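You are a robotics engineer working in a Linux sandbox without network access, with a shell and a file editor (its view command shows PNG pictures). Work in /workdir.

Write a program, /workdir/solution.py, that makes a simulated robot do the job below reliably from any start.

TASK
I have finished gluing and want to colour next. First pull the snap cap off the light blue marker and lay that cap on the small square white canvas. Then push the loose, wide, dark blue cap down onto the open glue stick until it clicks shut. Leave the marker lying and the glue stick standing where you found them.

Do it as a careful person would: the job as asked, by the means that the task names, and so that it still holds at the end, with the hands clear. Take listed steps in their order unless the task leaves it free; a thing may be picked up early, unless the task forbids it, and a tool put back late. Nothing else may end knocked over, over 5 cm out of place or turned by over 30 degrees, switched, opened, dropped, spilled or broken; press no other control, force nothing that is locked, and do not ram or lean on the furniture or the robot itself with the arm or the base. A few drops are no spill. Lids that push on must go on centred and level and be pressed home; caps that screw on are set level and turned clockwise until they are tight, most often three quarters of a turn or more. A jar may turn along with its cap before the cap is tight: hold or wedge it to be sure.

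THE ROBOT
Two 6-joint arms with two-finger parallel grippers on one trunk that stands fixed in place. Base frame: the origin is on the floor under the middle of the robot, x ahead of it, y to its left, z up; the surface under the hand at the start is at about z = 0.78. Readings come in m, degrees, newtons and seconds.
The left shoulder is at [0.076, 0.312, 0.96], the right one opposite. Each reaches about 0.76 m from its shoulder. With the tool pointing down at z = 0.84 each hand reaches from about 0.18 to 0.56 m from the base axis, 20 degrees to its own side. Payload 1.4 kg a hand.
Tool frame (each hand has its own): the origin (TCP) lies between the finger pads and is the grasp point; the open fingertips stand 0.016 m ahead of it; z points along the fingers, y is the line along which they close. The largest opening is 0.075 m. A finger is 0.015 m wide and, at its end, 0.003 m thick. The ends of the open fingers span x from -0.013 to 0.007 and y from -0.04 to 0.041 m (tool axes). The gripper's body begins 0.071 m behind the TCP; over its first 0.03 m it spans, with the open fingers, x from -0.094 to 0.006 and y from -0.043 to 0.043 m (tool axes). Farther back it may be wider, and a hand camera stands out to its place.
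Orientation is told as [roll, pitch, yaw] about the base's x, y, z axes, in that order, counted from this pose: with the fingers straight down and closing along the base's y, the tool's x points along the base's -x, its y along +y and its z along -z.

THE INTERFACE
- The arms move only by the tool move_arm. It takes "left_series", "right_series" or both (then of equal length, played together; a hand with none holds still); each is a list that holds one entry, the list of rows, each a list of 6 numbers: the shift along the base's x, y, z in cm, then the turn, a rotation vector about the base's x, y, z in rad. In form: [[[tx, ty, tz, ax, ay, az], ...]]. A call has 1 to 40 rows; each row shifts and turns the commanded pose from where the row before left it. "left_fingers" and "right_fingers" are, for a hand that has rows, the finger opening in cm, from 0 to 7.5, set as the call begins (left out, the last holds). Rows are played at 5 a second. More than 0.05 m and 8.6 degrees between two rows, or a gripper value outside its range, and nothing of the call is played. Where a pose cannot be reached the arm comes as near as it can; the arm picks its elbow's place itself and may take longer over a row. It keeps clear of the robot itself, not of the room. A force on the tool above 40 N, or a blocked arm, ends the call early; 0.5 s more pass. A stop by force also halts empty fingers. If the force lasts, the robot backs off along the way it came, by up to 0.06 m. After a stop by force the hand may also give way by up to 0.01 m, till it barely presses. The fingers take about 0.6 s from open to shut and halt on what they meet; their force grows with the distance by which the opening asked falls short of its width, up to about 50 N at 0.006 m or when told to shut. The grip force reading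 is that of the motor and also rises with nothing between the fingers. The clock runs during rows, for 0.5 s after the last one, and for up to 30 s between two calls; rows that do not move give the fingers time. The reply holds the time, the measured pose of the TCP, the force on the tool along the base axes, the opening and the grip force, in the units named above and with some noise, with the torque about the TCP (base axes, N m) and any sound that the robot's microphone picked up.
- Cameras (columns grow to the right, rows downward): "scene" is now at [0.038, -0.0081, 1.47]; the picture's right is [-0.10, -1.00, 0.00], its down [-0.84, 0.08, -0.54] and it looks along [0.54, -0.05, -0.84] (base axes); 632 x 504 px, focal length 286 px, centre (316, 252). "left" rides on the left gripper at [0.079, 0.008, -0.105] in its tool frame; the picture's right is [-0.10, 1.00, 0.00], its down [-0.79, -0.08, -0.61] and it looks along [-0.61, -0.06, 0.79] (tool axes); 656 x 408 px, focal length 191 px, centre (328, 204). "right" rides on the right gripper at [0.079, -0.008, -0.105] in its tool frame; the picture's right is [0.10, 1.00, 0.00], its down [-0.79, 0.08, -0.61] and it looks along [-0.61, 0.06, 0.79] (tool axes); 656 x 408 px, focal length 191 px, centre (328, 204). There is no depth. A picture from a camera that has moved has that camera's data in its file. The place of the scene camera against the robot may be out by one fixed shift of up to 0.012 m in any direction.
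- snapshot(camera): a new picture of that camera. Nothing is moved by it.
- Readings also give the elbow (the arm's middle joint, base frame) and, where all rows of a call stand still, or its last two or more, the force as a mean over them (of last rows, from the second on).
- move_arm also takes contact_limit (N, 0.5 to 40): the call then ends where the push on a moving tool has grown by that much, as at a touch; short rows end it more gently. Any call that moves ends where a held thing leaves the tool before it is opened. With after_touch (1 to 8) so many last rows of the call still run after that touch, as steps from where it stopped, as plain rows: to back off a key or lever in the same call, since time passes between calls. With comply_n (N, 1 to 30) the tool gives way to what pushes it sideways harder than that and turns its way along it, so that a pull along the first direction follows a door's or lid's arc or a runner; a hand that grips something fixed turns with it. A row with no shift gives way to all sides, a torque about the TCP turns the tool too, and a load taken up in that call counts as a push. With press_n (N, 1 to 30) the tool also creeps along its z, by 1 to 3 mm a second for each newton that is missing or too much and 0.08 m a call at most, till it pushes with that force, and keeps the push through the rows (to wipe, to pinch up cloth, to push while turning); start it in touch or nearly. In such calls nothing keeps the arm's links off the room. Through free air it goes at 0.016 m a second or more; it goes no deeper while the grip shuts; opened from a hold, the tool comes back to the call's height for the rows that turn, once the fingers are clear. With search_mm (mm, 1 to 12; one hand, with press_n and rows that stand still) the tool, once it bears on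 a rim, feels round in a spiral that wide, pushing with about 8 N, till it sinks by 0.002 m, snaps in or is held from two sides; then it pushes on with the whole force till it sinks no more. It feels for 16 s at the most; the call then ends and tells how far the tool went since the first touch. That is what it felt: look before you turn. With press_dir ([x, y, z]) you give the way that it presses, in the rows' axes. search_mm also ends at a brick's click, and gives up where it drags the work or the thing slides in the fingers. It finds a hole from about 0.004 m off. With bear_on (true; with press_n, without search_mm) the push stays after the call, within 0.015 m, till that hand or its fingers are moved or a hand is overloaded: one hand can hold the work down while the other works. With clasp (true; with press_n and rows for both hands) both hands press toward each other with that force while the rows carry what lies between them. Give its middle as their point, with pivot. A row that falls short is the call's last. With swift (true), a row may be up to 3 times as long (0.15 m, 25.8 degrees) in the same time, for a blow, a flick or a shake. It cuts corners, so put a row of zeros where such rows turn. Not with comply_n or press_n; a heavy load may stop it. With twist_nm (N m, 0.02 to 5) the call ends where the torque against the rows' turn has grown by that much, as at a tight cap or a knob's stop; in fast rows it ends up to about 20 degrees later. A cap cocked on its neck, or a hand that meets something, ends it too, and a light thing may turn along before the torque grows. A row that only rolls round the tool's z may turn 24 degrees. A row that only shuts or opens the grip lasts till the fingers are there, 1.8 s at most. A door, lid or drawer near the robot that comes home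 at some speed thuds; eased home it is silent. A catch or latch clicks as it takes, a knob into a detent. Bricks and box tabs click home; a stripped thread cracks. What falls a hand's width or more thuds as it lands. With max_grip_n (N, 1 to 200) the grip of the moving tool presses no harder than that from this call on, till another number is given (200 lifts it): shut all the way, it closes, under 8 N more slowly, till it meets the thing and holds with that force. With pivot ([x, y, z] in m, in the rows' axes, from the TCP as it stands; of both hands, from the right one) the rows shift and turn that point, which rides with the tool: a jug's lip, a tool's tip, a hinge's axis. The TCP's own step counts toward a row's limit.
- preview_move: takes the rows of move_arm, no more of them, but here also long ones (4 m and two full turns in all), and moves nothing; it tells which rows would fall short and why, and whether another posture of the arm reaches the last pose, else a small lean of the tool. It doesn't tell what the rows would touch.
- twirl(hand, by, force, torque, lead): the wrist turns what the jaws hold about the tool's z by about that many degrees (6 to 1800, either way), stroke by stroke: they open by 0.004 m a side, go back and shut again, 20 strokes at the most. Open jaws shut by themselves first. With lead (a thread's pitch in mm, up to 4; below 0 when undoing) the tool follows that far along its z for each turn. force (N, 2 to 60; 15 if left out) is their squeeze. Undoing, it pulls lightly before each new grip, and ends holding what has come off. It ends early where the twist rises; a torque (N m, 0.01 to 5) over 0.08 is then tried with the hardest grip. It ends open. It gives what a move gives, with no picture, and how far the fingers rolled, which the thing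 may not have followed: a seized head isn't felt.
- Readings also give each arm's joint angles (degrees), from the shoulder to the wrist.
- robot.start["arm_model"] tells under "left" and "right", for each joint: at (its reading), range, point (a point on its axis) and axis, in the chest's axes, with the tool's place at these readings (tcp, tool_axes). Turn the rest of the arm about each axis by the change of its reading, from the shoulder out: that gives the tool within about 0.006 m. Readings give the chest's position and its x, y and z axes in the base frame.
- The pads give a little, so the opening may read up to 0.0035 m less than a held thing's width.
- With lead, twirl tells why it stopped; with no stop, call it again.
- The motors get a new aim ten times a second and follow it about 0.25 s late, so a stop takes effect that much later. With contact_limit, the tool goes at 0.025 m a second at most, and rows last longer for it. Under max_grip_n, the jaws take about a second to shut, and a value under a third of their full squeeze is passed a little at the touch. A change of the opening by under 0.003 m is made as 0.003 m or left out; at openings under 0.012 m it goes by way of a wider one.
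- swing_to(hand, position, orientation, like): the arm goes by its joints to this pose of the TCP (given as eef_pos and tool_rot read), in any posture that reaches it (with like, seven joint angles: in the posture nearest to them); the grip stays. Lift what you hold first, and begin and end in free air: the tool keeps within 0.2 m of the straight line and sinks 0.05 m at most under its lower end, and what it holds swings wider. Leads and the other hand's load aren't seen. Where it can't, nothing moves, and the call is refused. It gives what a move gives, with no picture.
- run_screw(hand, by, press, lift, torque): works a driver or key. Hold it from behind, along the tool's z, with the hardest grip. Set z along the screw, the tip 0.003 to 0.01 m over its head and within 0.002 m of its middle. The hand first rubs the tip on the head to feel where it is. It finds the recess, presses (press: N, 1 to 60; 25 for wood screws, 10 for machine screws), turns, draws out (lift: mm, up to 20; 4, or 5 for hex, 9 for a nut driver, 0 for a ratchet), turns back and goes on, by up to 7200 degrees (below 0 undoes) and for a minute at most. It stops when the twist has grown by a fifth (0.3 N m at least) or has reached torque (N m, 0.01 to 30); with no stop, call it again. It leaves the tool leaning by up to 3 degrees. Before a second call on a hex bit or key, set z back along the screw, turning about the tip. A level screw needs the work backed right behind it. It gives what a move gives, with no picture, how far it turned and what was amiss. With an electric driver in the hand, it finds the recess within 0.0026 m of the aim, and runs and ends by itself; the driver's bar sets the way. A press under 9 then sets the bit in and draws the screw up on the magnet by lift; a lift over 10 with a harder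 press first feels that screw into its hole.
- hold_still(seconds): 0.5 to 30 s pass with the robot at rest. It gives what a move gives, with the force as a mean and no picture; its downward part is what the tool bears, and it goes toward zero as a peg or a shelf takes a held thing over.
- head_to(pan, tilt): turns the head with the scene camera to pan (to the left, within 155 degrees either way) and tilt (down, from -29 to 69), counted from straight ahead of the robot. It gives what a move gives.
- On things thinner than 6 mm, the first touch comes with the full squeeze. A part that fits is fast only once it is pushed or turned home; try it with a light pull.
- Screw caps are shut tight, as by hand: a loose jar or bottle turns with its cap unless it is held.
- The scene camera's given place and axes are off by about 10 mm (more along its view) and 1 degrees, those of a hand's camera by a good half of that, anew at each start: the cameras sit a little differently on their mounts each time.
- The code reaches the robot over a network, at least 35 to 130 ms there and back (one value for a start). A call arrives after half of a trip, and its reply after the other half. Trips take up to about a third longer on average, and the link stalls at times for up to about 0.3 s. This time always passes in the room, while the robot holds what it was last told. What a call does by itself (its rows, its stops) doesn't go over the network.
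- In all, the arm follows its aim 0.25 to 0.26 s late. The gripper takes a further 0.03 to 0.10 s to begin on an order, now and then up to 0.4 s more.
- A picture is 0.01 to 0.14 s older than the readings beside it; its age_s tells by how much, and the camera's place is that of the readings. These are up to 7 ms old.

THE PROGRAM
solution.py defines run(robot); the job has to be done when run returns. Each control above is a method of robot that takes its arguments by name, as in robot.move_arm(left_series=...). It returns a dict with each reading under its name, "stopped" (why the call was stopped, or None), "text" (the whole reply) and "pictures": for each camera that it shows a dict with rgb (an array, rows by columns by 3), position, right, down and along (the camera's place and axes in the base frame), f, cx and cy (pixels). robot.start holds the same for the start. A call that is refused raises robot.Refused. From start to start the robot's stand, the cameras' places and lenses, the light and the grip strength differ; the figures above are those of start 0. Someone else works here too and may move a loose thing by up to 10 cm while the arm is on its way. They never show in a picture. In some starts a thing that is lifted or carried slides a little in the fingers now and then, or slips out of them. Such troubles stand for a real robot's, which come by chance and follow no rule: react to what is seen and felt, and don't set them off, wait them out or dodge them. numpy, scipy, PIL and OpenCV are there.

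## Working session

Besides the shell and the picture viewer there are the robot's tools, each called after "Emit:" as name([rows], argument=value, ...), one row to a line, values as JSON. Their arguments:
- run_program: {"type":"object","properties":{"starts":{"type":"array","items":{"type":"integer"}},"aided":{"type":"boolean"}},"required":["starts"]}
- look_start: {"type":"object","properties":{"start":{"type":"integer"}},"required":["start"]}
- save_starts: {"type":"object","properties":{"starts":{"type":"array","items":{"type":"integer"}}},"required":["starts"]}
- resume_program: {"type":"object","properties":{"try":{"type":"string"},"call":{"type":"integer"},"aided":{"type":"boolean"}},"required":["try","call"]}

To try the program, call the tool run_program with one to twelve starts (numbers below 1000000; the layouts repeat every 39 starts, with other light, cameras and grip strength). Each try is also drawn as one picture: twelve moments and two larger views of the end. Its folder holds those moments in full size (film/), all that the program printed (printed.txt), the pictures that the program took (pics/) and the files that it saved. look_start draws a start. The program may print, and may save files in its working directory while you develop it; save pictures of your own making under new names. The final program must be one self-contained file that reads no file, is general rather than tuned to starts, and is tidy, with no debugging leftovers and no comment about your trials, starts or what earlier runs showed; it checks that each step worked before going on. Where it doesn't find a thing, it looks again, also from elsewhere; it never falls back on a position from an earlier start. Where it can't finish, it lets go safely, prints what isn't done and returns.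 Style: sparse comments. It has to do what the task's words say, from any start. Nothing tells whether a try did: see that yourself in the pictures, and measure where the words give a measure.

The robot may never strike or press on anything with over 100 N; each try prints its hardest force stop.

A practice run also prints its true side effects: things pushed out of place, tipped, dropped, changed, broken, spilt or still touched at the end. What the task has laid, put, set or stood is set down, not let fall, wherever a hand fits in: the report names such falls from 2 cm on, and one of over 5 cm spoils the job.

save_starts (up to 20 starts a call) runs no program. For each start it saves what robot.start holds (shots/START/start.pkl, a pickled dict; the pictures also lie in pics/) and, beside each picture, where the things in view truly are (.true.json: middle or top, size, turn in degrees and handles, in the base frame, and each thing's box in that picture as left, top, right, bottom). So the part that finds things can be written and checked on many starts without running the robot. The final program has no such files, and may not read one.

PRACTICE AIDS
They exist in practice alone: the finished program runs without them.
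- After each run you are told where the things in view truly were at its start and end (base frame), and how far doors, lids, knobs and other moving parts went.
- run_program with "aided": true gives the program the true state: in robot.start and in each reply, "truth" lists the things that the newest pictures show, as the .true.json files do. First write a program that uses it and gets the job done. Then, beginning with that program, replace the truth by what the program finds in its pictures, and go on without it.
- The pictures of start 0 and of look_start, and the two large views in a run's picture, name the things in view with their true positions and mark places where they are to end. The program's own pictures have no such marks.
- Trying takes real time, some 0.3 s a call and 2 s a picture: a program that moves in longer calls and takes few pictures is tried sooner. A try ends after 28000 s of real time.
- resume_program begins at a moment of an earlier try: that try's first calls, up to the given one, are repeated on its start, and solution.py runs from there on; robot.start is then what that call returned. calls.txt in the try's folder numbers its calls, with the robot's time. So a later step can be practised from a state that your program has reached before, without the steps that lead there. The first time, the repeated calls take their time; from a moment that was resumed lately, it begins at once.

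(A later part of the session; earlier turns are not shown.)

```bash
cd /workdir; cat > tools_list.py <<'E'
import json,glob,sys,pickle
for s in sorted(int(p.split('/')[1]) for p in glob.glob('shots/*')):
    th={}
    for c in ['scene','left','right']:
        for t in json.load(open(f'shots/{s}/pics/000_{c}.true.json'))['things']:
            if t['name']=='marker' and t['yaw']==-73: continue
            th[t['name']]=t
    st=pickle.load(open(f'shots/{s}/start.pkl','rb'))
    print(s,st['left_eef_pos'],st['right_eef_pos'],st.get('head pan, tilt'),[(n,th[n]['centre'][:2],th[n]['yaw']) for n in ['marker','glue stick','glue stick cap','small canvas'] if n in th], st['pictures']['scene']['f'],st['pictures']['left']['f'])
E
python3 tools_list.py
```

```text
0 [0.2508, 0.4717, 1.0198] [0.262, -0.0803, 1.0232] [-5.5, 57.3] [('marker', [0.466, 0.25], -90.0), ('glue stick', [0.46, -0.02], -90.0), ('glue stick cap', [0.47, -0.1], -90.0), ('small canvas', [0.34, 0.12], -90.0)] 286.4 190.8
1 [0.2677, 0.4529, 1.0231] [0.256, -0.0976, 1.0237] [9.8, 62.9] [('marker', [0.566, 0.2], -90.0), ('glue stick', [0.56, -0.07], -90.0), ('glue stick cap', [0.57, -0.15], -90.0), ('small canvas', [0.44, 0.07], -90.0)] 237.0 190.8
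2 [0.2699, 0.452, 1.0214] [0.3017, -0.1397, 1.0225] [-12.4, 66.0] [('marker', [0.466, 0.2], -90.0), ('glue stick', [0.46, -0.07], -90.0), ('glue stick cap', [0.47, -0.15], -90.0), ('small canvas', [0.34, 0.07], -90.0)] 318.2 190.8
3 [0.2683, 0.4526, 1.0219] [0.2534, -0.101, 1.0232] [22.0, 58.7] [('marker', [0.516, 0.2], -90.0), ('glue stick', [0.51, -0.07], -90.0), ('glue stick cap', [0.52, -0.15], -90.0), ('small canvas', [0.39, 0.07], -90.0)] 257.0 190.8
4 [0.2502, 0.4721, 1.0191] [0.2556, -0.0947, 1.0228] [-5.9, 61.5] [('marker', [0.466, 0.25], -90.0), ('glue stick', [0.46, -0.02], -90.0), ('glue stick cap', [0.47, -0.1], -90.0), ('small canvas', [0.34, 0.12], -90.0)] 244.0 190.8
5 [0.2683, 0.4537, 1.0203] [0.3033, -0.1412, 1.0237] [-10.9, 58.7] [('marker', [0.566, 0.2], -90.0), ('glue stick', [0.56, -0.07], -90.0), ('glue stick cap', [0.57, -0.15], -90.0), ('small canvas', [0.44, 0.07], -90.0)] 259.6 190.8
6 [0.2695, 0.4518, 1.0205] [0.2883, -0.1665, 1.0233] [9.8, 68.6] [('marker', [0.466, 0.2], -90.0), ('glue stick', [0.46, -0.07], -90.0), ('glue stick cap', [0.47, -0.15], -90.0), ('small canvas', [0.34, 0.07], -90.0)] 252.3 190.8
7 [0.2707, 0.456, 1.022] [0.2961, -0.1512, 1.0233] [-0.6, 66.3] [('marker', [0.516, 0.2], -90.0), ('glue stick', [0.51, -0.07], -90.0), ('glue stick cap', [0.52, -0.15], -90.0), ('small canvas', [0.39, 0.07], -90.0)] 263.2 190.8
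8 [0.251, 0.4724, 1.0196] [0.258, -0.091, 1.023] [-6.8, 61.0] [('marker', [0.466, 0.25], -90.0), ('glue stick', [0.46, -0.02], -90.0), ('glue stick cap', [0.47, -0.1], -90.0), ('small canvas', [0.34, 0.12], -90.0)] 294.0 190.8
9 [0.2681, 0.4534, 1.0206] [0.2962, -0.151, 1.0228] [8.0, 46.3] [('marker', [0.566, 0.2], -90.0), ('glue stick', [0.56, -0.07], -90.0), ('glue stick cap', [0.57, -0.15], -90.0), ('small canvas', [0.44, 0.07], -90.0)] 303.2 190.8
10 [0.2706, 0.4512, 1.0224] [0.2483, -0.1144, 1.0223] [7.9, 47.2] [('marker', [0.466, 0.2], -90.0), ('glue stick', [0.46, -0.07], -90.0), ('glue stick cap', [0.47, -0.15], -90.0), ('small canvas', [0.34, 0.07], -90.0)] 261.8 190.8
11 [0.2715, 0.4557, 1.0214] [0.2509, -0.1099, 1.0225] [-8.7, 47.2] [('marker', [0.516, 0.2], -90.0), ('glue stick', [0.51, -0.07], -90.0), ('glue stick cap', [0.52, -0.15], -90.0), ('small canvas', [0.39, 0.07], -90.0)] 318.3 190.8
12 [0.2535, 0.4766, 1.0213] [0.2593, -0.087, 1.0233] [25.8, 55.5] [('marker', [0.466, 0.25], -90.0), ('glue stick', [0.46, -0.02], -90.0), ('glue stick cap', [0.47, -0.1], -90.0), ('small canvas', [0.34, 0.12], -90.0)] 262.7 190.8
13 [0.2678, 0.4539, 1.0195] [0.2868, -0.1703, 1.0231] [17.6, 52.7] [('marker', [0.566, 0.2], -90.0), ('glue stick', [0.56, -0.07], -90.0), ('glue stick cap', [0.57, -0.15], -90.0), ('small canvas', [0.44, 0.07], -90.0)] 268.2 190.8
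14 [0.2692, 0.4514, 1.021] [0.3006, -0.1421, 1.0234] [-13.8, 52.6] [('marker', [0.466, 0.2], -90.0), ('glue stick', [0.46, -0.07], -90.0), ('glue stick cap', [0.47, -0.15], -90.0), ('small canvas', [0.34, 0.07], -90.0)] 294.3 190.8
15 [0.2694, 0.4529, 1.0218] [0.3004, -0.1484, 1.0233] [-7.7, 64.8] [('marker', [0.516, 0.2], -90.0), ('glue stick', [0.51, -0.07], -90.0), ('glue stick cap', [0.52, -0.15], -90.0), ('small canvas', [0.39, 0.07], -90.0)] 317.2 190.8
16 [0.2992, 0.1498, 1.0237] [0.2612, -0.0772, 1.0239] [-6.6, 48.2] [('marker', [0.466, 0.25], -90.0), ('glue stick', [0.46, -0.02], -90.0), ('glue stick cap', [0.47, -0.1], -90.0), ('small canvas', [0.34, 0.12], -90.0)] 252.5 190.8
17 [0.2683, 0.452, 1.0244] [0.3026, -0.1412, 1.0236] [-7.1, 46.7] [('marker', [0.566, 0.2], -90.0), ('glue stick', [0.56, -0.07], -90.0), ('glue stick cap', [0.57, -0.15], -90.0), ('small canvas', [0.44, 0.07], -90.0)] 265.5 190.8
18 [0.2654, 0.4492, 1.0229] [0.2959, -0.1526, 1.023] [19.0, 58.0] [('marker', [0.466, 0.2], -90.0), ('glue stick', [0.46, -0.07], -90.0), ('glue stick cap', [0.47, -0.15], -90.0), ('small canvas', [0.34, 0.07], -90.0)] 252.2 190.8
19 [0.2684, 0.4526, 1.0214] [0.2861, -0.1697, 1.0231] [-10.6, 46.7] [('marker', [0.516, 0.2], -90.0), ('glue stick', [0.51, -0.07], -90.0), ('glue stick cap', [0.52, -0.15], -90.0), ('small canvas', [0.39, 0.07], -90.0)] 242.0 190.8
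20 [0.2532, 0.4754, 1.022] [0.2632, -0.0691, 1.0236] [25.3, 56.0] [('marker', [0.466, 0.25], -90.0), ('glue stick', [0.46, -0.02], -90.0), ('glue stick cap', [0.47, -0.1], -90.0), ('small canvas', [0.34, 0.12], -90.0)] 272.2 190.8
21 [0.2681, 0.4537, 1.0205] [0.2949, -0.1627, 1.0261] [-7.9, 43.6] [('marker', [0.566, 0.2], -90.0), ('glue stick', [0.56, -0.07], -90.0), ('glue stick cap', [0.57, -0.15], -90.0), ('small canvas', [0.44, 0.07], -90.0)] 307.0 190.8
22 [0.2695, 0.4512, 1.0211] [0.2881, -0.1676, 1.024] [-13.6, 68.8] [('marker', [0.466, 0.2], -90.0), ('glue stick', [0.46, -0.07], -90.0), ('glue stick cap', [0.47, -0.15], -90.0), ('small canvas', [0.34, 0.07], -90.0)] 238.2 190.8
23 [0.2687, 0.4532, 1.0216] [0.2878, -0.167, 1.0232] [-4.7, 64.7] [('marker', [0.516, 0.2], -90.0), ('glue stick', [0.51, -0.07], -90.0), ('glue stick cap', [0.52, -0.15], -90.0), ('small canvas', [0.39, 0.07], -90.0)] 263.1 190.8
24 [0.2693, 0.4519, 1.021] [0.2943, -0.1564, 1.0235] [-8.9, 68.6] [('marker', [0.466, 0.2], -90.0), ('glue stick', [0.46, -0.07], -90.0), ('glue stick cap', [0.47, -0.15], -90.0), ('small canvas', [0.34, 0.07], -90.0)] 264.1 190.8
25 [0.2685, 0.4526, 1.0206] [0.2892, -0.1644, 1.0228] [14.1, 45.6] [('marker', [0.516, 0.2], -90.0), ('glue stick', [0.51, -0.07], -90.0), ('glue stick cap', [0.52, -0.15], -90.0), ('small canvas', [0.39, 0.07], -90.0)] 264.2 190.8
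26 [0.2692, 0.452, 1.0204] [0.2533, -0.1033, 1.0229] [10.5, 48.5] [('marker', [0.466, 0.2], -90.0), ('glue stick', [0.46, -0.07], -90.0), ('glue stick cap', [0.47, -0.15], -90.0), ('small canvas', [0.34, 0.07], -90.0)] 261.2 190.8
27 [0.2689, 0.4524, 1.0203] [0.2533, -0.1039, 1.0228] [-2.1, 61.2] [('marker', [0.516, 0.2], -90.0), ('glue stick', [0.51, -0.07], -90.0), ('glue stick cap', [0.52, -0.15], -90.0), ('small canvas', [0.39, 0.07], -90.0)] 235.7 190.8
28 [0.2715, 0.4554, 1.0212] [0.2875, -0.168, 1.0236] [18.1, 66.0] [('marker', [0.466, 0.2], -90.0), ('glue stick', [0.46, -0.07], -90.0), ('glue stick cap', [0.47, -0.15], -90.0), ('small canvas', [0.34, 0.07], -90.0)] 289.2 190.8
29 [0.2691, 0.4533, 1.0218] [0.2474, -0.1134, 1.0236] [6.5, 64.3] [('marker', [0.516, 0.2], -90.0), ('glue stick', [0.51, -0.07], -90.0), ('glue stick cap', [0.52, -0.15], -90.0), ('small canvas', [0.39, 0.07], -90.0)] 269.7 190.8
30 [0.2688, 0.4527, 1.022] [0.2516, -0.1078, 1.0227] [-3.9, 63.1] [('marker', [0.516, 0.2], -90.0), ('glue stick', [0.51, -0.07], -90.0), ('glue stick cap', [0.52, -0.15], -90.0), ('small canvas', [0.39, 0.07], -90.0)] 319.1 190.8
31 [0.269, 0.4532, 1.0216] [0.2556, -0.0967, 1.0237] [-12.3, 56.9] [('marker', [0.516, 0.2], -90.0), ('glue stick', [0.51, -0.07], -90.0), ('glue stick cap', [0.52, -0.15], -90.0), ('small canvas', [0.39, 0.07], -90.0)] 265.9 190.8
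32 [0.2692, 0.4535, 1.02] [0.2977, -0.1568, 1.0261] [-13.7, 51.2] [('marker', [0.516, 0.2], -90.0), ('glue stick', [0.51, -0.07], -90.0), ('glue stick cap', [0.52, -0.15], -90.0), ('small canvas', [0.39, 0.07], -90.0)] 240.1 190.8
33 [0.2689, 0.4531, 1.0203] [0.2915, -0.1578, 1.0231] [-5.4, 51.0] [('marker', [0.516, 0.2], -90.0), ('glue stick', [0.51, -0.07], -90.0), ('glue stick cap', [0.52, -0.15], -90.0), ('small canvas', [0.39, 0.07], -90.0)] 284.9 190.8
34 [0.2691, 0.4534, 1.0207] [0.2901, -0.1644, 1.0235] [14.1, 51.6] [('marker', [0.516, 0.2], -90.0), ('glue stick', [0.51, -0.07], -90.0), ('glue stick cap', [0.52, -0.15], -90.0), ('small canvas', [0.39, 0.07], -90.0)] 263.6 190.8
35 [0.2691, 0.4533, 1.0216] [0.286, -0.1697, 1.0228] [-6.4, 45.1] [('marker', [0.516, 0.2], -90.0), ('glue stick', [0.51, -0.07], -90.0), ('glue stick cap', [0.52, -0.15], -90.0), ('small canvas', [0.39, 0.07], -90.0)] 320.6 190.8
36 [0.2683, 0.4527, 1.0202] [0.2926, -0.1581, 1.023] [20.1, 48.8] [('marker', [0.516, 0.2], -90.0), ('glue stick', [0.51, -0.07], -90.0), ('glue stick cap', [0.52, -0.15], -90.0), ('small canvas', [0.39, 0.07], -90.0)] 268.8 190.8
37 [0.2691, 0.4533, 1.0203] [0.298, -0.1475, 1.0228] [10.7, 60.4] [('marker', [0.516, 0.2], -90.0), ('glue stick', [0.51, -0.07], -90.0), ('glue stick cap', [0.52, -0.15], -90.0), ('small canvas', [0.39, 0.07], -90.0)] 244.5 190.8
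38 [0.2711, 0.4564, 1.0218] [0.2958, -0.1527, 1.0233] [19.8, 47.8] [('marker', [0.516, 0.2], -90.0), ('glue stick', [0.51, -0.07], -90.0), ('glue stick cap', [0.52, -0.15], -90.0), ('small canvas', [0.39, 0.07], -90.0)] 267.2 190.8
```

```bash
mkdir -p /workdir/dev; cd /workdir/dev; cat > lib0.py <<'E'
import json, pickle, time
import numpy as np
import cv2
from scipy.spatial.transform import Rotation as Rot
from scipy.optimize import least_squares

DOWN = np.diag([-1.0, 1.0, -1.0])
def rv(v): return Rot.from_rotvec(v).as_matrix()
def logr(R): return Rot.from_matrix(R).as_rotvec()
def rpy(r): return Rot.from_euler('xyz', r, degrees=True).as_matrix() @ DOWN
def to_rpy(R): return Rot.from_matrix(R @ DOWN).as_euler('xyz', degrees=True)
def grip_rot(yaw, lean, roll=0.0): return rpy([roll, -lean, yaw])

class Chain:
    def __init__(s, start, side):
        m = start['arm_model'][side]
        C = np.array(start['chest axes']).T; c = np.array(start['chest position'])
        use = [i for i, r in enumerate(m['range']) if r[1] > r[0]]
        s.use = use
        s.at = np.radians(m['at'])[use]; s.lim = np.radians(m['range'])[use]
        s.pt = np.array(m['point'])[use] @ C.T + c
        s.ax = np.array(m['axis'])[use] @ C.T
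        s.ax /= np.linalg.norm(s.ax, axis=1)[:, None]
        s.p = C @ m['tcp'] + c; s.R = C @ np.array(m['tool_axes']).T
    def fk(s, q, jac=False):
        R = np.eye(3); t = np.zeros(3); A = []; P = []
        for a, p, d in zip(s.ax, s.pt, q - s.at):
            A.append(R @ a); P.append(R @ p + t)
            r = cv2.Rodrigues(a * d)[0]
            t = t + R @ (p - r @ p); R = R @ r
        p = R @ s.p + t
        if jac:
            A = np.array(A); P = np.array(P)
            return p, R @ s.R, np.vstack([np.cross(A, p - P).T, A.T]), P
        return p, R @ s.R
    def ik(s, p, R, q=None, margin=3):
        q = s.at.copy() if q is None else q.copy()
        lo, hi = s.lim[:, 0] + np.radians(margin), s.lim[:, 1] - np.radians(margin)
        W = np.array([1, 1, 1, .2, .2, .2])
        for _ in range(80):
            a, B, J, _P = s.fk(q, True)
            e = np.r_[p - a, logr(R @ B.T)] * W
            if np.linalg.norm(e) < 1e-4: break
            J = J * W[:, None]
            d = np.linalg.solve(J.T @ J + 2e-4 * np.eye(6), J.T @ e)
            q = np.clip(q + d * min(1, .3 / np.abs(d).max()), lo, hi)
        return q, np.linalg.norm(e)
E
python3 - <<'E'
from lib0 import *
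st=pickle.load(open('../shots/1/start.pkl','rb'))
L=Chain(st,'left');R=Chain(st,'right')
np.set_printoptions(precision=1,suppress=True,linewidth=150)
def t(c,p,yaw,lean,roll=0):
    q,e=c.ik(np.array(p),grip_rot(yaw,lean,roll)); print(p,yaw,lean,roll,np.degrees(q),round(e*1000,1))
print('marker')
for x in (.33,.43,.53,.63):
  for lean in (0,15,25): t(L,[x,.2,.795],0,lean)
print('glue')
for x in (.46,.56,.66):
  for yaw in (0,25):
    for lean in (0,10,20,30): t(R,[x,-.07,.895],yaw,lean)
print('hand over')
for x in (.3,.4):
  for lean in (25,35,45):
    t(L,[x,.12,.85],-90,lean); t(R,[x,.02,.85],90,lean)
E
```

```text
marker
[0.33, 0.2, 0.795] 0 0 0 [ 17.7  26.1 117.7  36.3  90.   17.7] 0.0
[0.33, 0.2, 0.795] 0 15 0 [ 20.4  15.1 133.   17.8  95.2  19.7] 0.0
[0.33, 0.2, 0.795] 0 25 0 [ 22.7   9.2 142.8   4.7  99.4  20.7] 0.0
[0.43, 0.2, 0.795] 0 0 0 [13.6 43.5 87.7 48.8 90.  13.6] 0.0
[0.43, 0.2, 0.795] 0 15 0 [ 15.1  31.6 107.6  26.3  93.9  14.7] 0.0
[0.43, 0.2, 0.795] 0 25 0 [ 16.4  25.6 119.5  10.9  96.9  14.9] 0.1
[0.53, 0.2, 0.795] 0 0 0 [11.  72.1 33.  74.9 90.  11. ] 0.0
[0.53, 0.2, 0.795] 0 15 0 [12.  50.8 73.4 41.1 93.1 11.6] 0.0
[0.53, 0.2, 0.795] 0 25 0 [12.8 42.8 90.  22.8 95.4 11.6] 0.0
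[0.63, 0.2, 0.795] 0 0 0 [ 9.2 77.9 22.2 71.3 90.   9.5] 63.6
[0.63, 0.2, 0.795] 0 15 0 [ 9.9 77.5 22.3 62.6 92.6  9.6] 20.5
[0.63, 0.2, 0.795] 0 25 0 [10.5 69.  40.  46.3 94.4  9.5] 0.1
glue
[0.46, -0.07, 0.895] 0 0 0 [27.4 61.8 30.4 85.  90.  27.4] 15.2
[0.46, -0.07, 0.895] 0 10 0 [29.  46.1 58.4 66.7 94.8 28.7] 0.1
[0.46, -0.07, 0.895] 0 20 0 [ 30.9  36.3  75.7  50.7 100.1  29.3] 0.0
[0.46, -0.07, 0.895] 0 30 0 [ 33.   28.7  89.8  35.7 105.8  29.3] 0.0
[0.46, -0.07, 0.895] 25 0 0 [29.5 66.1 21.6 85.  90.   4.5] 38.9
[0.46, -0.07, 0.895] 25 10 0 [29.8 46.3 58.3 65.5 90.8  4.7] 0.0
[0.46, -0.07, 0.895] 25 20 0 [30.1 35.1 77.9 47.1 91.7  4.8] 0.0
[0.46, -0.07, 0.895] 25 30 0 [30.4 26.5 93.7 29.9 92.7  4.7] 0.0
[0.56, -0.07, 0.895] 0 0 0 [22.9 67.3 22.3 77.5 89.9 23.4] 56.1
[0.56, -0.07, 0.895] 0 10 0 [24.1 66.2 23.2 76.5 94.  23.8] 30.8
[0.56, -0.07, 0.895] 0 20 0 [25.4 70.2 13.8 76.7 98.4 24. ] 4.8
[0.56, -0.07, 0.895] 0 30 0 [ 26.8  50.5  53.6  48.7 103.   23.6] 0.0
[0.56, -0.07, 0.895] 25 0 0 [24.7 67.4 22.2 77.4 90.  -0.3] 58.0
[0.56, -0.07, 0.895] 25 10 0 [24.7 65.9 23.9 75.8 89.9 -0.3] 32.2
[0.56, -0.07, 0.895] 25 20 0 [24.7 70.2 13.8 75.5 89.9 -0.3] 2.5
[0.56, -0.07, 0.895] 25 30 0 [24.7 48.  58.4 43.6 89.8 -0.3] 0.0
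[0.66, -0.07, 0.895] 0 0 0 [19.6 69.3 22.2 72.3 89.8 20.6] 120.1
[0.66, -0.07, 0.895] 0 10 0 [20.5 68.9 22.2 66.9 93.4 20.2] 92.7
[0.66, -0.07, 0.895] 0 20 0 [21.5 68.9 22.2 61.2 97.1 19.7] 65.4
[0.66, -0.07, 0.895] 0 30 0 [ 22.5  69.1  22.2  55.4 100.9  19.1] 38.2
[0.66, -0.07, 0.895] 25 0 0 [21.3 69.3 22.2 72.1 90.  -4. ] 122.0
[0.66, -0.07, 0.895] 25 10 0 [21.1 69.  22.2 66.2 89.3 -3.9] 92.8
[0.66, -0.07, 0.895] 25 20 0 [20.9 68.9 22.2 60.3 88.6 -3.8] 63.7
[0.66, -0.07, 0.895] 25 30 0 [20.7 68.  24.4 52.7 87.9 -3.6] 34.2
hand over
[0.3, 0.12, 0.85] -90 25 0 [ 31.9   6.4 128.7  31.   69.  -55.5] 0.1
[0.3, 0.02, 0.85] 90 25 0 [ 50.4  23.6 106.8  29.8  74.4 -36.9] 0.0
[0.3, 0.12, 0.85] -90 35 0 [ 26.7   3.7 134.1  24.6  59.2 -58.4] 0.1
[0.3, 0.02, 0.85] 90 35 0 [ 47.4  18.9 116.5  17.3  67.1 -37. ] 0.1
[0.3, 0.12, 0.85] -90 45 0 [ 21.3   2.9 138.9  18.2  48.8 -61.1] 0.0
[0.3, 0.02, 0.85] 90 45 0 [ 44.2  16.  125.5   3.6  59.5 -36. ] 0.0
[0.4, 0.12, 0.85] -90 25 0 [ 23.7  24.6 104.6  40.2  67.2 -64.1] 0.0
[0.4, 0.02, 0.85] 90 25 0 [ 40.4  38.6  82.8  41.8  71.2 -46.8] 0.0
[0.4, 0.12, 0.85] -90 35 0 [ 19.5  22.7 109.5  34.6  57.3 -66.6] 0.0
[0.4, 0.02, 0.85] 90 35 0 [ 37.5  34.   93.   29.9  62.9 -46.9] 0.0
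[0.4, 0.12, 0.85] -90 45 0 [ 15.4  22.2 113.7  29.2  47.  -68.7] 0.0
[0.4, 0.02, 0.85] 90 45 0 [ 34.5  31.  102.1  17.4  54.3 -45.8] 0.0
```

```bash
cd /workdir/dev; cat > exp1.py <<'E'

np.set_printoptions(precision=4, suppress=True, linewidth=170)
class Bot:
    def __init__(s, robot):
        s.r = robot; s.last = robot.start; s.log = []
        s.cmd = {h: s.pose(h) for h in ('left', 'right')}
    def pose(s, h):
        return np.array(s.last[h + '_eef_pos']), rpy(s.last[h + '_tool_rot'])
    def note(s, tag, rep):
        s.last = rep if 'left_eef_pos' in rep else s.last
        s.log.append((tag, {k: v for k, v in rep.items()}, {h: (c[0].copy(), c[1].copy()) for h, c in s.cmd.items()}))
    def go(s, h, p, R, step=.02, rest=1, **kw):
        p0, R0 = s.cmd[h]; d = np.array(p) - p0; w = logr(R @ R0.T)
        n = int(max(1, np.ceil(np.linalg.norm(d) / step), np.ceil(np.linalg.norm(w) / .12)))
        rows = [[*(d / n * 100), *(w / n)]] * n + [[0.0] * 6] * rest
        rep = s.r.move_arm(**{h + '_series': [[[float(x) for x in r] for r in rows]]}, **kw)
        s.cmd[h] = (np.array(p, float), R); s.note('go', rep)
        a, B = s.pose(h)
        print(h, 't', rep['t'], 'cmd', np.array(p), 'err mm', (a - p) * 1000, 'deg', np.degrees(logr(B @ R.T)), 'F', rep[h + '_contact_force'], rep['stopped'], list(rep.get('pictures', {})))
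        return rep
    def snap(s, cam):
        rep = s.r.snapshot(camera=cam); s.note('snap', rep); return rep

def run(robot):
    b = Bot(robot)
    rep = robot.head_to(pan=5, tilt=52); b.note('head', rep); print(rep['text'], list(rep))
    b.go('right', [.28, -.3, 1.0], grip_rot(0, 10), step=.03)
    rep = b.snap('scene'); print(rep['text'], list(rep))
    b.go('left', [.45, .2, .93], grip_rot(0, 10), step=.03); b.snap('left')
    rep = b.go('left', [.52, .2, .84], grip_rot(0, 25)); b.snap('left')
    print(rep['text'])
    b.go('left', [.52, .2, .84], grip_rot(0, 25))
    for d in (.002, .004, .006, .004, .002, 0, -.002):
        b.go('left', [.52, .2 + d, .84], grip_rot(0, 25))
    b.go('left', [.62, .2, .86], grip_rot(0, 30)); b.snap('left')
    b.go('left', [.44, .12, .88], grip_rot(-90, 25)); b.snap('left')
    b.go('left', [.35, .3, .95], grip_rot(0, 10), step=.03)
    b.go('right', [.5, -.12, .93], grip_rot(20, 25)); b.snap('right')
    b.go('right', [.56, -.15, .85], grip_rot(20, 30)); b.snap('right')
    b.go('right', [.56, -.15, .92], grip_rot(20, 30))
    b.go('right', [.56, -.07, .92], grip_rot(20, 30)); b.snap('right')
    b.go('left', [.53, .03, .90], grip_rot(-70, 35)); b.snap('left'); b.snap('scene')
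    pickle.dump(b.log, open('log.pkl', 'wb'))
E
cat lib0.py exp1.py > ../solution.py
```

```text
(no output)
```

Emit:
run_program(starts=[1], aided=true)

```text
start 1: the program ran to its end; ended at 39 s after 30 calls; force stops 0; side effects: none; picture: runs/003_start1/film.png
truly, at the start (base frame, m): marker middle [0.566, 0.2, 0.787], turned -90.0 degrees; glue stick middle [0.56, -0.07, 0.823], turned -90.0 degrees; small canvas middle [0.44, 0.07, 0.788], turned -90.0 degrees; glue stick cap middle [0.57, -0.15, 0.793], turned -90.0 degrees
truly, at the end (base frame, m): marker middle [0.566, 0.2, 0.787], turned -90.0 degrees; glue stick middle [0.56, -0.07, 0.823], turned -90.0 degrees; glue stick cap middle [0.57, -0.15, 0.793], turned -90.0 degrees; ink bottle cap middle [0.668, -0.029, 0.829], turned -140.0 degrees; small canvas middle [0.44, 0.07, 0.788], turned -90.0 degrees; ink bottle middle [0.668, -0.029, 0.806], turned -140.0 degrees; marker cap middle [0.626, 0.2, 0.787], turned -90.0 degrees; marker middle [0.763, -0.021, 0.787], turned -73.0 degrees; marker cap middle [0.82, -0.003, 0.787], turned -73.0 degrees; cream card panel middle [0.821, 0.09, 0.781], its own corners [[0.724, 0.102, 0.781], [0.775, 0.003, 0.781], [0.919, 0.077, 0.781], [0.868, 0.176, 0.781]], 100% lying open; dictionary page middle [0.807, 0.152, 0.781], its own corners [[0.697, 0.215, 0.781], [0.718, 0.061, 0.783], [0.917, 0.09, 0.783], [0.897, 0.242, 0.781]], 100% lying open; white journal card middle [0.781, 0.259, 0.781], its own corners [[0.682, 0.333, 0.781], [0.676, 0.194, 0.781], [0.879, 0.185, 0.781], [0.885, 0.324, 0.781]], 100% lying open; bear picture card middle [0.905, -0.135, 0.781], its own corners [[0.864, -0.096, 0.782], [0.857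, -0.165, 0.781], [0.946, -0.175, 0.781], [0.953, -0.105, 0.782]], 100% lying open
truly, parts that move: press platen slides from 0 (shut) to 41 (open) mm: 0 at the start, 0 to 0 on the way, 0 at the end; screw handle turns from 0 (shut) to 360 (open) degrees: 0 at the start, 0 to 0 on the way, 0 at the end
2, 0.07, 0.02]
left_gripper_width: 0.075
left_grasp_force: 0.1
left_joint angles: [13.2, 36.5, 0.0, 88.2, 30.5, 95.1, 12.0]
left_elbow: [0.2328, 0.2589, 1.1719]
right_eef_pos: [0.279, -0.2989, 1.0]
right_tool_rot: [-0.3, -9.7, -0.3]
right_contact_force: [0.9, 1.2, 0.5]
right_torque: [-0.02, 0.02, -0.05]
right_gripper_width: 0.075
right_grasp_force: 0.1
right_joint angles: [0.4, -10.7, 0.0, 108.8, 72.2, 90.4, 0.7]
right_elbow: [0.031, -0.3001, 1.2191]
left joints allow a turn about the tool's z of: [130.0, -110.0]
chest position: [0.0001, -0.0, 0.9601]
chest axes: [[1.0, 0.0, 0.0], [0.0, 1.0, 0.0], [0.0, 0.0, 1.0]]
head pan, tilt: [5.0, 51.9]
left t 9.5 cmd [0.52 0.2  0.84] err mm [ 2.9 -3.   5.1] deg [-0.5433 -0.2    -0.2545] F [0.5, 0.3, 1.6] None []
left t 10.5 cmd [0.52  0.202 0.84 ] err mm [ 2.2 -3.2  3.9] deg [-0.453  -0.1    -0.2117] F [1.0, 0.2, 1.4] None []
left t 11.4 cmd [0.52  0.204 0.84 ] err mm [ 1.5 -3.   2.3] deg [-0.2719  0.     -0.1268] F [1.8, -0.6, 0.3] None []
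left t 12.4 cmd [0.52  0.206 0.84 ] err mm [ 2.1 -2.5  2.2] deg [-0.1813  0.0002 -0.1845] F [0.8, -0.6, 1.7] None []
left t 13.3 cmd [0.52  0.204 0.84 ] err mm [ 1.7 -1.2  2.2] deg [-0.1812  0.1003 -0.2844] F [0.1, 0.5, 0.5] None []
left t 14.3 cmd [0.52  0.202 0.84 ] err mm [ 1.4 -0.4  2.1] deg [-0.1811  0.1005 -0.3844] F [0.6, 0.7, 0.8] None []
left t 15.3 cmd [0.52 0.2  0.84] err mm [1.3 0.3 2. ] deg [-0.1811  0.1005 -0.3844] F [0.2, 0.6, 0.1] None []
left t 16.3 cmd [0.52  0.198 0.84 ] err mm [0.8 0.4 2.3] deg [-0.2717  0.1009 -0.5265] F [-0.4, 1.0, 1.2] None []
left t 18.3 cmd [0.62 0.2  0.86] err mm [ 0.4 -2.6  4.6] deg [-0.2596 -0.1002 -0.0502] F [-9.0, 1.0, -1.6] None []
left t 21.9 cmd [0.44 0.12 0.88] err mm [ 2.5  3.2 -5.4] deg [0.4    0.0024 0.7   ] F [5.2, -1.1, -0.9] None []
left t 25.6 cmd [0.35 0.3  0.95] err mm [ 1.1 -1.8 -3.7] deg [-0.196   0.4005 -0.334 ] F [2.4, 0.4, 0.3] None []
right t 29.3 cmd [ 0.5  -0.12  0.93] err mm [-0.5 -3.   3. ] deg [ 0.2042 -0.0334 -0.7153] F [-8.9, -4.5, -2.7] None []
right t 31.4 cmd [ 0.56 -0.15  0.85] err mm [-0.7  1.7  5.8] deg [-0.1889 -0.4938 -0.4012] F [-3.7, -0.2, 1.1] None []
right t 33.0 cmd [ 0.56 -0.15  0.92] err mm [ -2.2   1.5 -11.1] deg [-0.5859  0.8514 -0.3477] F [-0.2, 0.1, -2.8] None []
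right t 34.6 cmd [ 0.56 -0.07  0.92] err mm [-0.4 -1.1  3.9] deg [ 0.2868 -0.534   0.1505] F [-6.9, -3.4, -1.3] None []
left t 38.9 cmd [0.53 0.03 0.9 ] err mm [1.2 4.4 2.9] deg [ 0.0849 -0.2306  0.5721] F [-7.1, 3.6, 0.0] None []
```

```bash
cd /workdir/runs/003_start1; ls . pics; head -c 3500 printed.txt; cat calls.txt | cut -c1-150 | head -8
```

```text
.:
calls.txt
film
film.png
log.pkl
pics
printed.txt
solution.py

pics:
000_left.json
000_left.png
000_right.json
000_right.png
000_scene.json
000_scene.png
003_scene.json
003_scene.png
005_left.json
005_left.png
008_left.json
008_left.png
019_left.json
019_left.png
022_left.json
022_left.png
026_right.json
026_right.png
028_right.json
028_right.png
032_right.json
032_right.png
034_left.json
034_left.png
035_scene.json
035_scene.png
t: 1.2
left_eef_pos: [0.2676, 0.453, 1.0231]
left_tool_rot: [0.6, 0.0, 0.2]
left_contact_force: [0.0, -0.9, -0.2]
left_torque: [-0.02, 0.01, -0.02]
left_gripper_width: 0.075
left_grasp_force: 0.1
left_joint angles: [-31.0, 5.4, 0.0, 89.2, 85.2, 90.5, -30.9]
left_elbow: [0.098, 0.323, 1.2232]
right_eef_pos: [0.2561, -0.0976, 1.0237]
right_tool_rot: [0.1, -0.4, 0.1]
right_contact_force: [0.1, -0.2, 0.0]
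right_torque: [0.03, 0.01, 0.01]
right_gripper_width: 0.075
right_grasp_force: 0.1
right_joint angles: [40.3, 9.6, 0.0, 84.1, 85.9, 90.2, 40.2]
right_elbow: [0.1089, -0.2589, 1.2199]
chest position: [0.0001, -0.0, 0.9601]
chest axes: [[1.0, 0.0, 0.0], [0.0, 1.0, 0.0], [0.0, 0.0, 1.0]]
head pan, tilt: [5.0, 51.9] ['stopped', 'text', 't', 'left_eef_pos', 'left_tool_rot', 'left_contact_force', 'left_torque', 'left_gripper_width', 'left_grasp_force', 'left_joint angles', 'left_elbow', 'right_eef_pos', 'right_tool_rot', 'right_contact_force', 'right_torque', 'right_gripper_width', 'right_grasp_force', 'right_joint angles', 'right_elbow', 'chest position', 'chest axes', 'head pan, tilt', 'truth', 'pictures']
right t 3.4 cmd [ 0.28 -0.3   1.  ] err mm [-1.   1.2  0.1] deg [-0.1963  0.3005 -0.3342] F [0.6, 1.7, 0.6] None []
taken ['stopped', 'text', 'taken', 'truth', 'pictures']
left t 6.4 cmd [0.45 0.2  0.93] err mm [-1.  -0.8  1.2] deg [-0.4917  0.4013 -0.3851] F [-5.3, 1.8, -1.1] None []
left t 8.4 cmd [0.52 0.2  0.84] err mm [ 2.8 -3.   5.1] deg [-0.4528 -0.2    -0.2121] F [0.5, -1.0, 2.3] None []
t: 8.4
left_eef_pos: [0.5228, 0.197, 0.8451]
left_tool_rot: [-0.5, -25.2, 0.0]
left_contact_force: [0.5, -1.0, 2.3]
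left_torque: [-0.02, 0.07, 0.02]
left_gripper_width: 0.075
left_grasp_force: 0.1
left_joint angles: [13.2, 36.5, 0.0, 88.2, 30.5, 95.1, 12.0]
left_elbow: [0.2328, 0.2589, 1.1719]
right_eef_pos: [0.279, -0.2989, 1.0]
right_tool_rot: [-0.3, -9.7, -0.3]
right_contact_force: [0.9, 1.2, 0.5]
right_torque: [-0.02, 0.02, -0.05]
right_gripper_width: 0.075
right_grasp_force: 0.1
right_joint angles: [0.4, -10.7, 0.0, 108.8, 72.2, 90.4, 0.7]
right_elbow: [0.031, -0.3001, 1.2191]
left joints allow a turn about the tool's z of: [130.0, -110.0]
chest position: [0.0001, -0.0, 0.9601]
chest axes: [[1.0, 0.0, 0.0], [0.0, 1.0, 0.0], [0.0, 0.0, 1.0]]
head pan, tilt: [5.0, 51.9]
left t 9.5 cmd [0.52 0.2  0.84] err mm [ 2.9 -3.   5.1] deg [-0.5433 -0.2    -0.2545] F [0.5, 0.3, 1.6] None []
left t 10.5 cmd [0.52  0.202 0.84 ] err mm [ 2.2 -3.2  3.9] deg [-0.453  -0.1    -0.2117] F [1.0, 0.2, 1.4] None []
left t 11.4 cmd [0.52  0.204 0.84 ] err mm [ 1.5 -3.   2.3] deg [-0.2719  0.     -0.1268] F [1.8, -0.6, 0.3] None []
left t 12.4 cmd [0.52  0.206 0.84 ] err mm [ 2.1 -2.5  2.2] deg [-0.1813  0.0002 -0.1845] F [0.8, -0.6, 1.7] None []
left t 13.3 cmd [0.52  0.204 0.84 ] err mm [ 1.7 -1.2  2.2] deg [-0.1812  0.1003 -0.2844] F [0.1, 0.5, 0.5] None []
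left t 14.3 cmd [0.52  0.202 0.84 ] err mm [ 1.4 -0.4  2.1] deg [-0.1811  0.1005 -0.3844] F [0.6, 0.7, 0.8] None []
left t 15.3 cmd [0.52 0.2  0.84] err mm [1.3 0.3 2. ] deg [-0.1811  0.1005 -0.3844] F [0.2, 0.6, 0.1] None []
left t 16.3 cmd [0.52  0.198 0.84 ] err mm [0.8 0.4 2.3] deg [-0.2717  0.1009 -0.5265] F [-0.4, 1.0, 1.2] None []
left t 18.3 cmd [0.62 0.2  0.86] err mm [ 0.4 -2.6  4.6] deg [-0.2596 -0.1002 -0.0502] F [-9.0, 1.0, -1.6] None []
left t 21.9 cmd [0.44 0.12 0.88] err mm [ 2.5  3.2 -5.4] deg [0.4    0.0024 0.7   ] F [5.2, -1.1, -0.9] None []
left t 25.6 cmd [0.35 0.3  0.95] err mm [ 1.1 -1.8 -3.71 1.2 s head_to
2 3.4 s move_arm
3 3.4 s snapshot
4 6.4 s move_arm
5 6.5 s snapshot
6 8.4 s move_arm
7 8.5 s snapshot
8 9.5 s move_arm
```

```bash
cd /workdir; cat > dev/mont.py <<'E'
import sys
from PIL import Image, ImageDraw
out=sys.argv[1]; cols=int(sys.argv[2]); fs=sys.argv[3:]
ims=[Image.open(f).convert('RGB') for f in fs]
W=max(m.size[0] for m in ims);H=max(m.size[1] for m in ims)
o=Image.new('RGB',(cols*W,-(-len(ims)//cols)*H))
for i,m in enumerate(ims):
    ImageDraw.Draw(m).text((3,3),'/'.join(fs[i].split('/')[-3:]),fill=(255,255,0)); o.paste(m,((i%cols)*W,(i//cols)*H))
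o.save(out)
E
P=runs/003_start1/pics; python3 dev/mont.py view/a.png 2 $P/005_left.png $P/008_left.png $P/019_left.png $P/022_left.png;  python3 dev/mont.py view/b.png 2 $P/026_right.png $P/028_right.png $P/032_right.png $P/034_left.png
```

```text
(no output)
```

View /workdir/view/a.png

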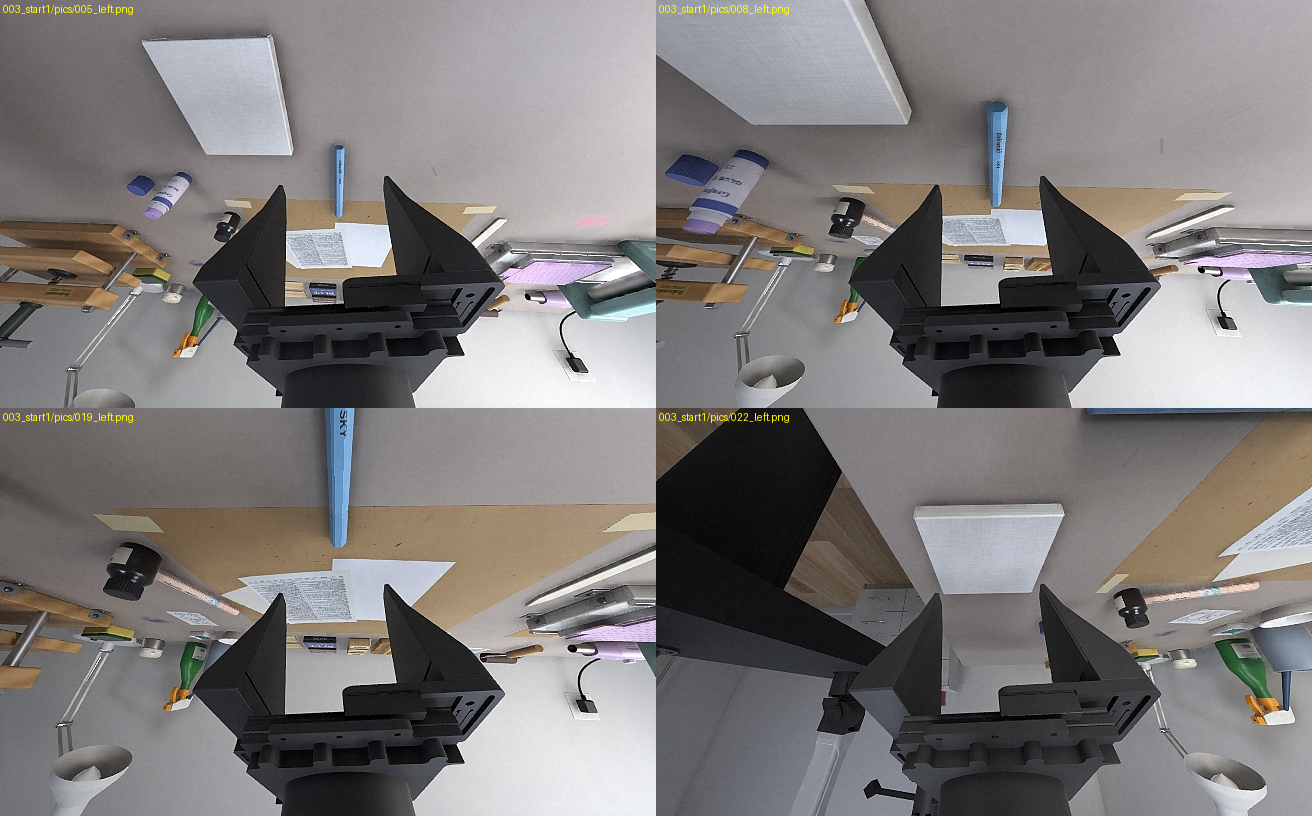

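View /workdir/view/b.png

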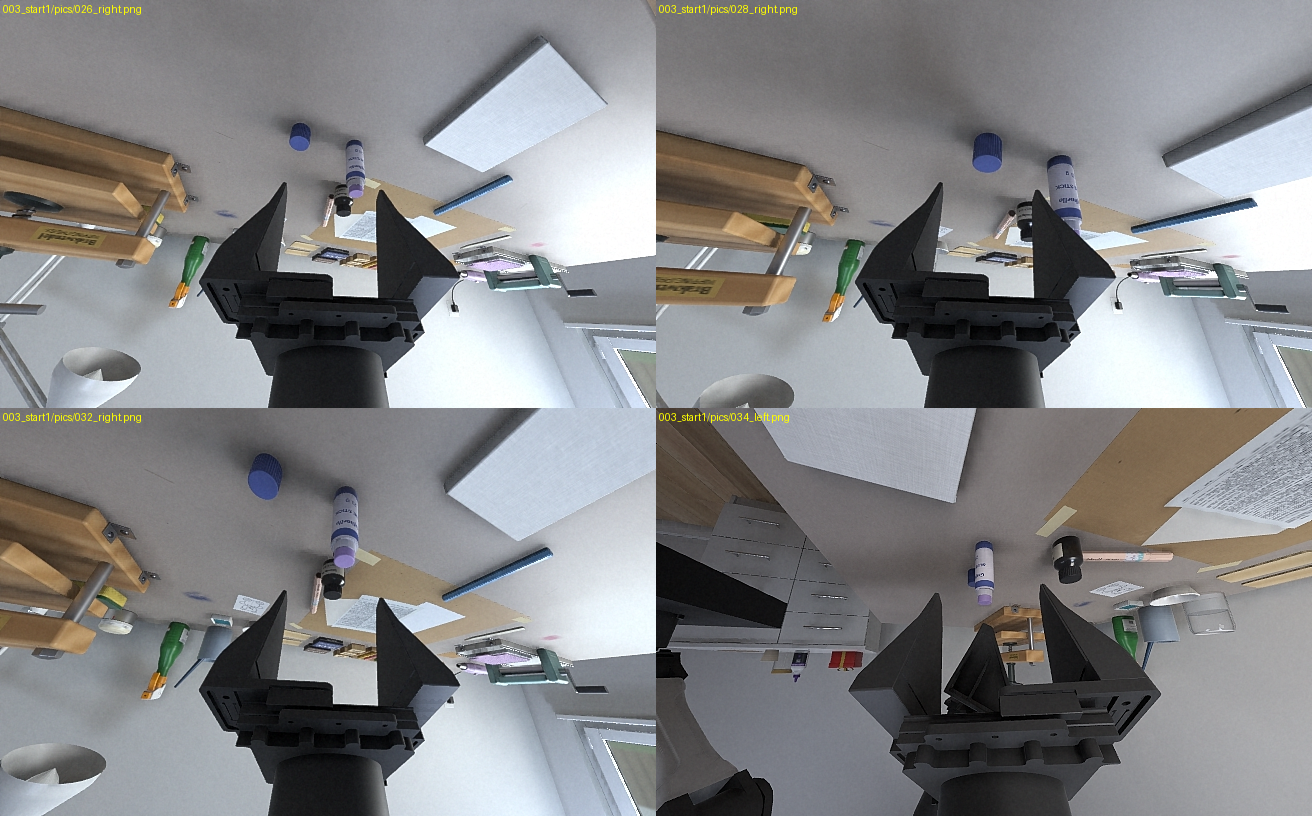

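```bash
cd /workdir; cat > dev/crop.py <<'E'
import sys
from PIL import Image, ImageDraw
out=sys.argv[1]; z=int(sys.argv[2]); ims=[]
for a in sys.argv[3:]:
    f,b=a.split(':'); x0,y0,x1,y1=map(int,b.split(','))
    m=Image.open(f).convert('RGB').crop((x0,y0,x1,y1)); m=m.resize((m.size[0]*z,m.size[1]*z),Image.BICUBIC)
    if 'scene' not in f: m=m.rotate(180)
    ims.append(m)
o=Image.new('RGB',(sum(m.size[0]+4 for m in ims),max(m.size[1] for m in ims)));x=0
for m in ims: o.paste(m,(x,0)); x+=m.size[0]+4
o.save(out)
E
P=runs/003_start1/pics; python3 dev/crop.py view/a.png 5 $P/032_right.png:320,65,375,175 $P/028_right.png:305,110,360,190 $P/034_left.png:305,115,355,210 $P/019_left.png:315,20,365,150 $P/008_left.png:315,90,365,215
cd dev; cat > truepose.py <<'E'
from lib0 import *
np.set_printoptions(precision=1, suppress=True, linewidth=170)
def camRT(p): return np.array([p['right'],p['down'],p['along']]).T, np.array(p['position'])
def proj(p,R,c,X):
    Y=(np.asarray(X)-c)@R; return np.stack([p['cx']+p['f']*Y[...,0]/Y[...,2],p['cy']+p['f']*Y[...,1]/Y[...,2]],-1)
if __name__=='__main__':
  log=pickle.load(open('../runs/003_start1/log.pkl','rb'))
  for tag,rep,cmd in log:
    if tag=='snap':
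        for cam,p in rep['pictures'].items():
            R,c=camRT(p)
            print(cam,c*1000, rep['truth'].keys() if isinstance(rep['truth'],dict) else len(rep['truth']))
            for t in (rep['truth'] if not isinstance(rep['truth'],dict) else rep['truth']['things']):
                if t['name'] in('glue stick cap','small canvas'): print('   ',t, proj(p,R,c,t['centre']))
E
python3 truepose.py | cut -c1-260 | head -20
```

```text
scene [  45.5    7.9 1478.2] 3
    {'name': 'glue stick cap', 'centre': [0.57, -0.15, 0.793], 'size': [0.027, 0.027, 0.026], 'yaw': -90.0, 'tilt': 0, 'foot_top_z': [0.78, 0.806]} [372.3 258.1]
left [ 353.6  207.7 1021.3] 12
    {'name': 'small canvas', 'centre': [0.44, 0.07, 0.788], 'size': [0.127, 0.127, 0.016], 'yaw': -90.0, 'tilt': 0, 'foot_top_z': [0.78, 0.796]} [220.7 118.5]
    {'name': 'glue stick cap', 'centre': [0.57, -0.15, 0.793], 'size': [0.027, 0.027, 0.026], 'yaw': -90.0, 'tilt': 0, 'foot_top_z': [0.78, 0.806]} [139.2 206.4]
left [406.8 205.  906. ] 12
    {'name': 'small canvas', 'centre': [0.44, 0.07, 0.788], 'size': [0.127, 0.127, 0.016], 'yaw': -90.0, 'tilt': 0, 'foot_top_z': [0.78, 0.796]} [48.5 37.4]
    {'name': 'glue stick cap', 'centre': [0.57, -0.15, 0.793], 'size': [0.027, 0.027, 0.026], 'yaw': -90.0, 'tilt': 0, 'foot_top_z': [0.78, 0.806]} [ 32.3 202.3]
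left [499.5 204.9 915.5] 15
    {'name': 'small canvas', 'centre': [0.44, 0.07, 0.788], 'size': [0.127, 0.127, 0.016], 'yaw': -90.0, 'tilt': 0, 'foot_top_z': [0.78, 0.796]} [-19210.5 -17327.9]
    {'name': 'glue stick cap', 'centre': [0.57, -0.15, 0.793], 'size': [0.027, 0.027, 0.026], 'yaw': -90.0, 'tilt': 0, 'foot_top_z': [0.78, 0.806]} [-175.9  116.8]
left [449.3 238.  936.7] 12
    {'name': 'small canvas', 'centre': [0.44, 0.07, 0.788], 'size': [0.127, 0.127, 0.016], 'yaw': -90.0, 'tilt': 0, 'foot_top_z': [0.78, 0.796]} [325.9 157.3]
    {'name': 'glue stick cap', 'centre': [0.57, -0.15, 0.793], 'size': [0.027, 0.027, 0.026], 'yaw': -90.0, 'tilt': 0, 'foot_top_z': [0.78, 0.806]} [396.3 224.2]
right [ 404.6 -165.   988.5] 12
    {'name': 'glue stick cap', 'centre': [0.57, -0.15, 0.793], 'size': [0.027, 0.027, 0.026], 'yaw': -90.0, 'tilt': 0, 'foot_top_z': [0.78, 0.806]} [289.4 117.2]
    {'name': 'small canvas', 'centre': [0.44, 0.07, 0.788], 'size': [0.127, 0.127, 0.016], 'yaw': -90.0, 'tilt': 0, 'foot_top_z': [0.78, 0.796]} [523.7  97.8]
right [ 460.2 -191.8  901.6] 13
    {'name': 'glue stick cap', 'centre': [0.57, -0.15, 0.793], 'size': [0.027, 0.027, 0.026], 'yaw': -90.0, 'tilt': 0, 'foot_top_z': [0.78, 0.806]} [326.6 130.7]
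    {'name': 'small canvas', 'centre': [0.44, 0.07, 0.788], 'size': [0.127, 0.127, 0.016], 'yaw': -90.0, 'tilt': 0, 'foot_top_z': [0.78, 0.796]} [729.2 110.2]
```

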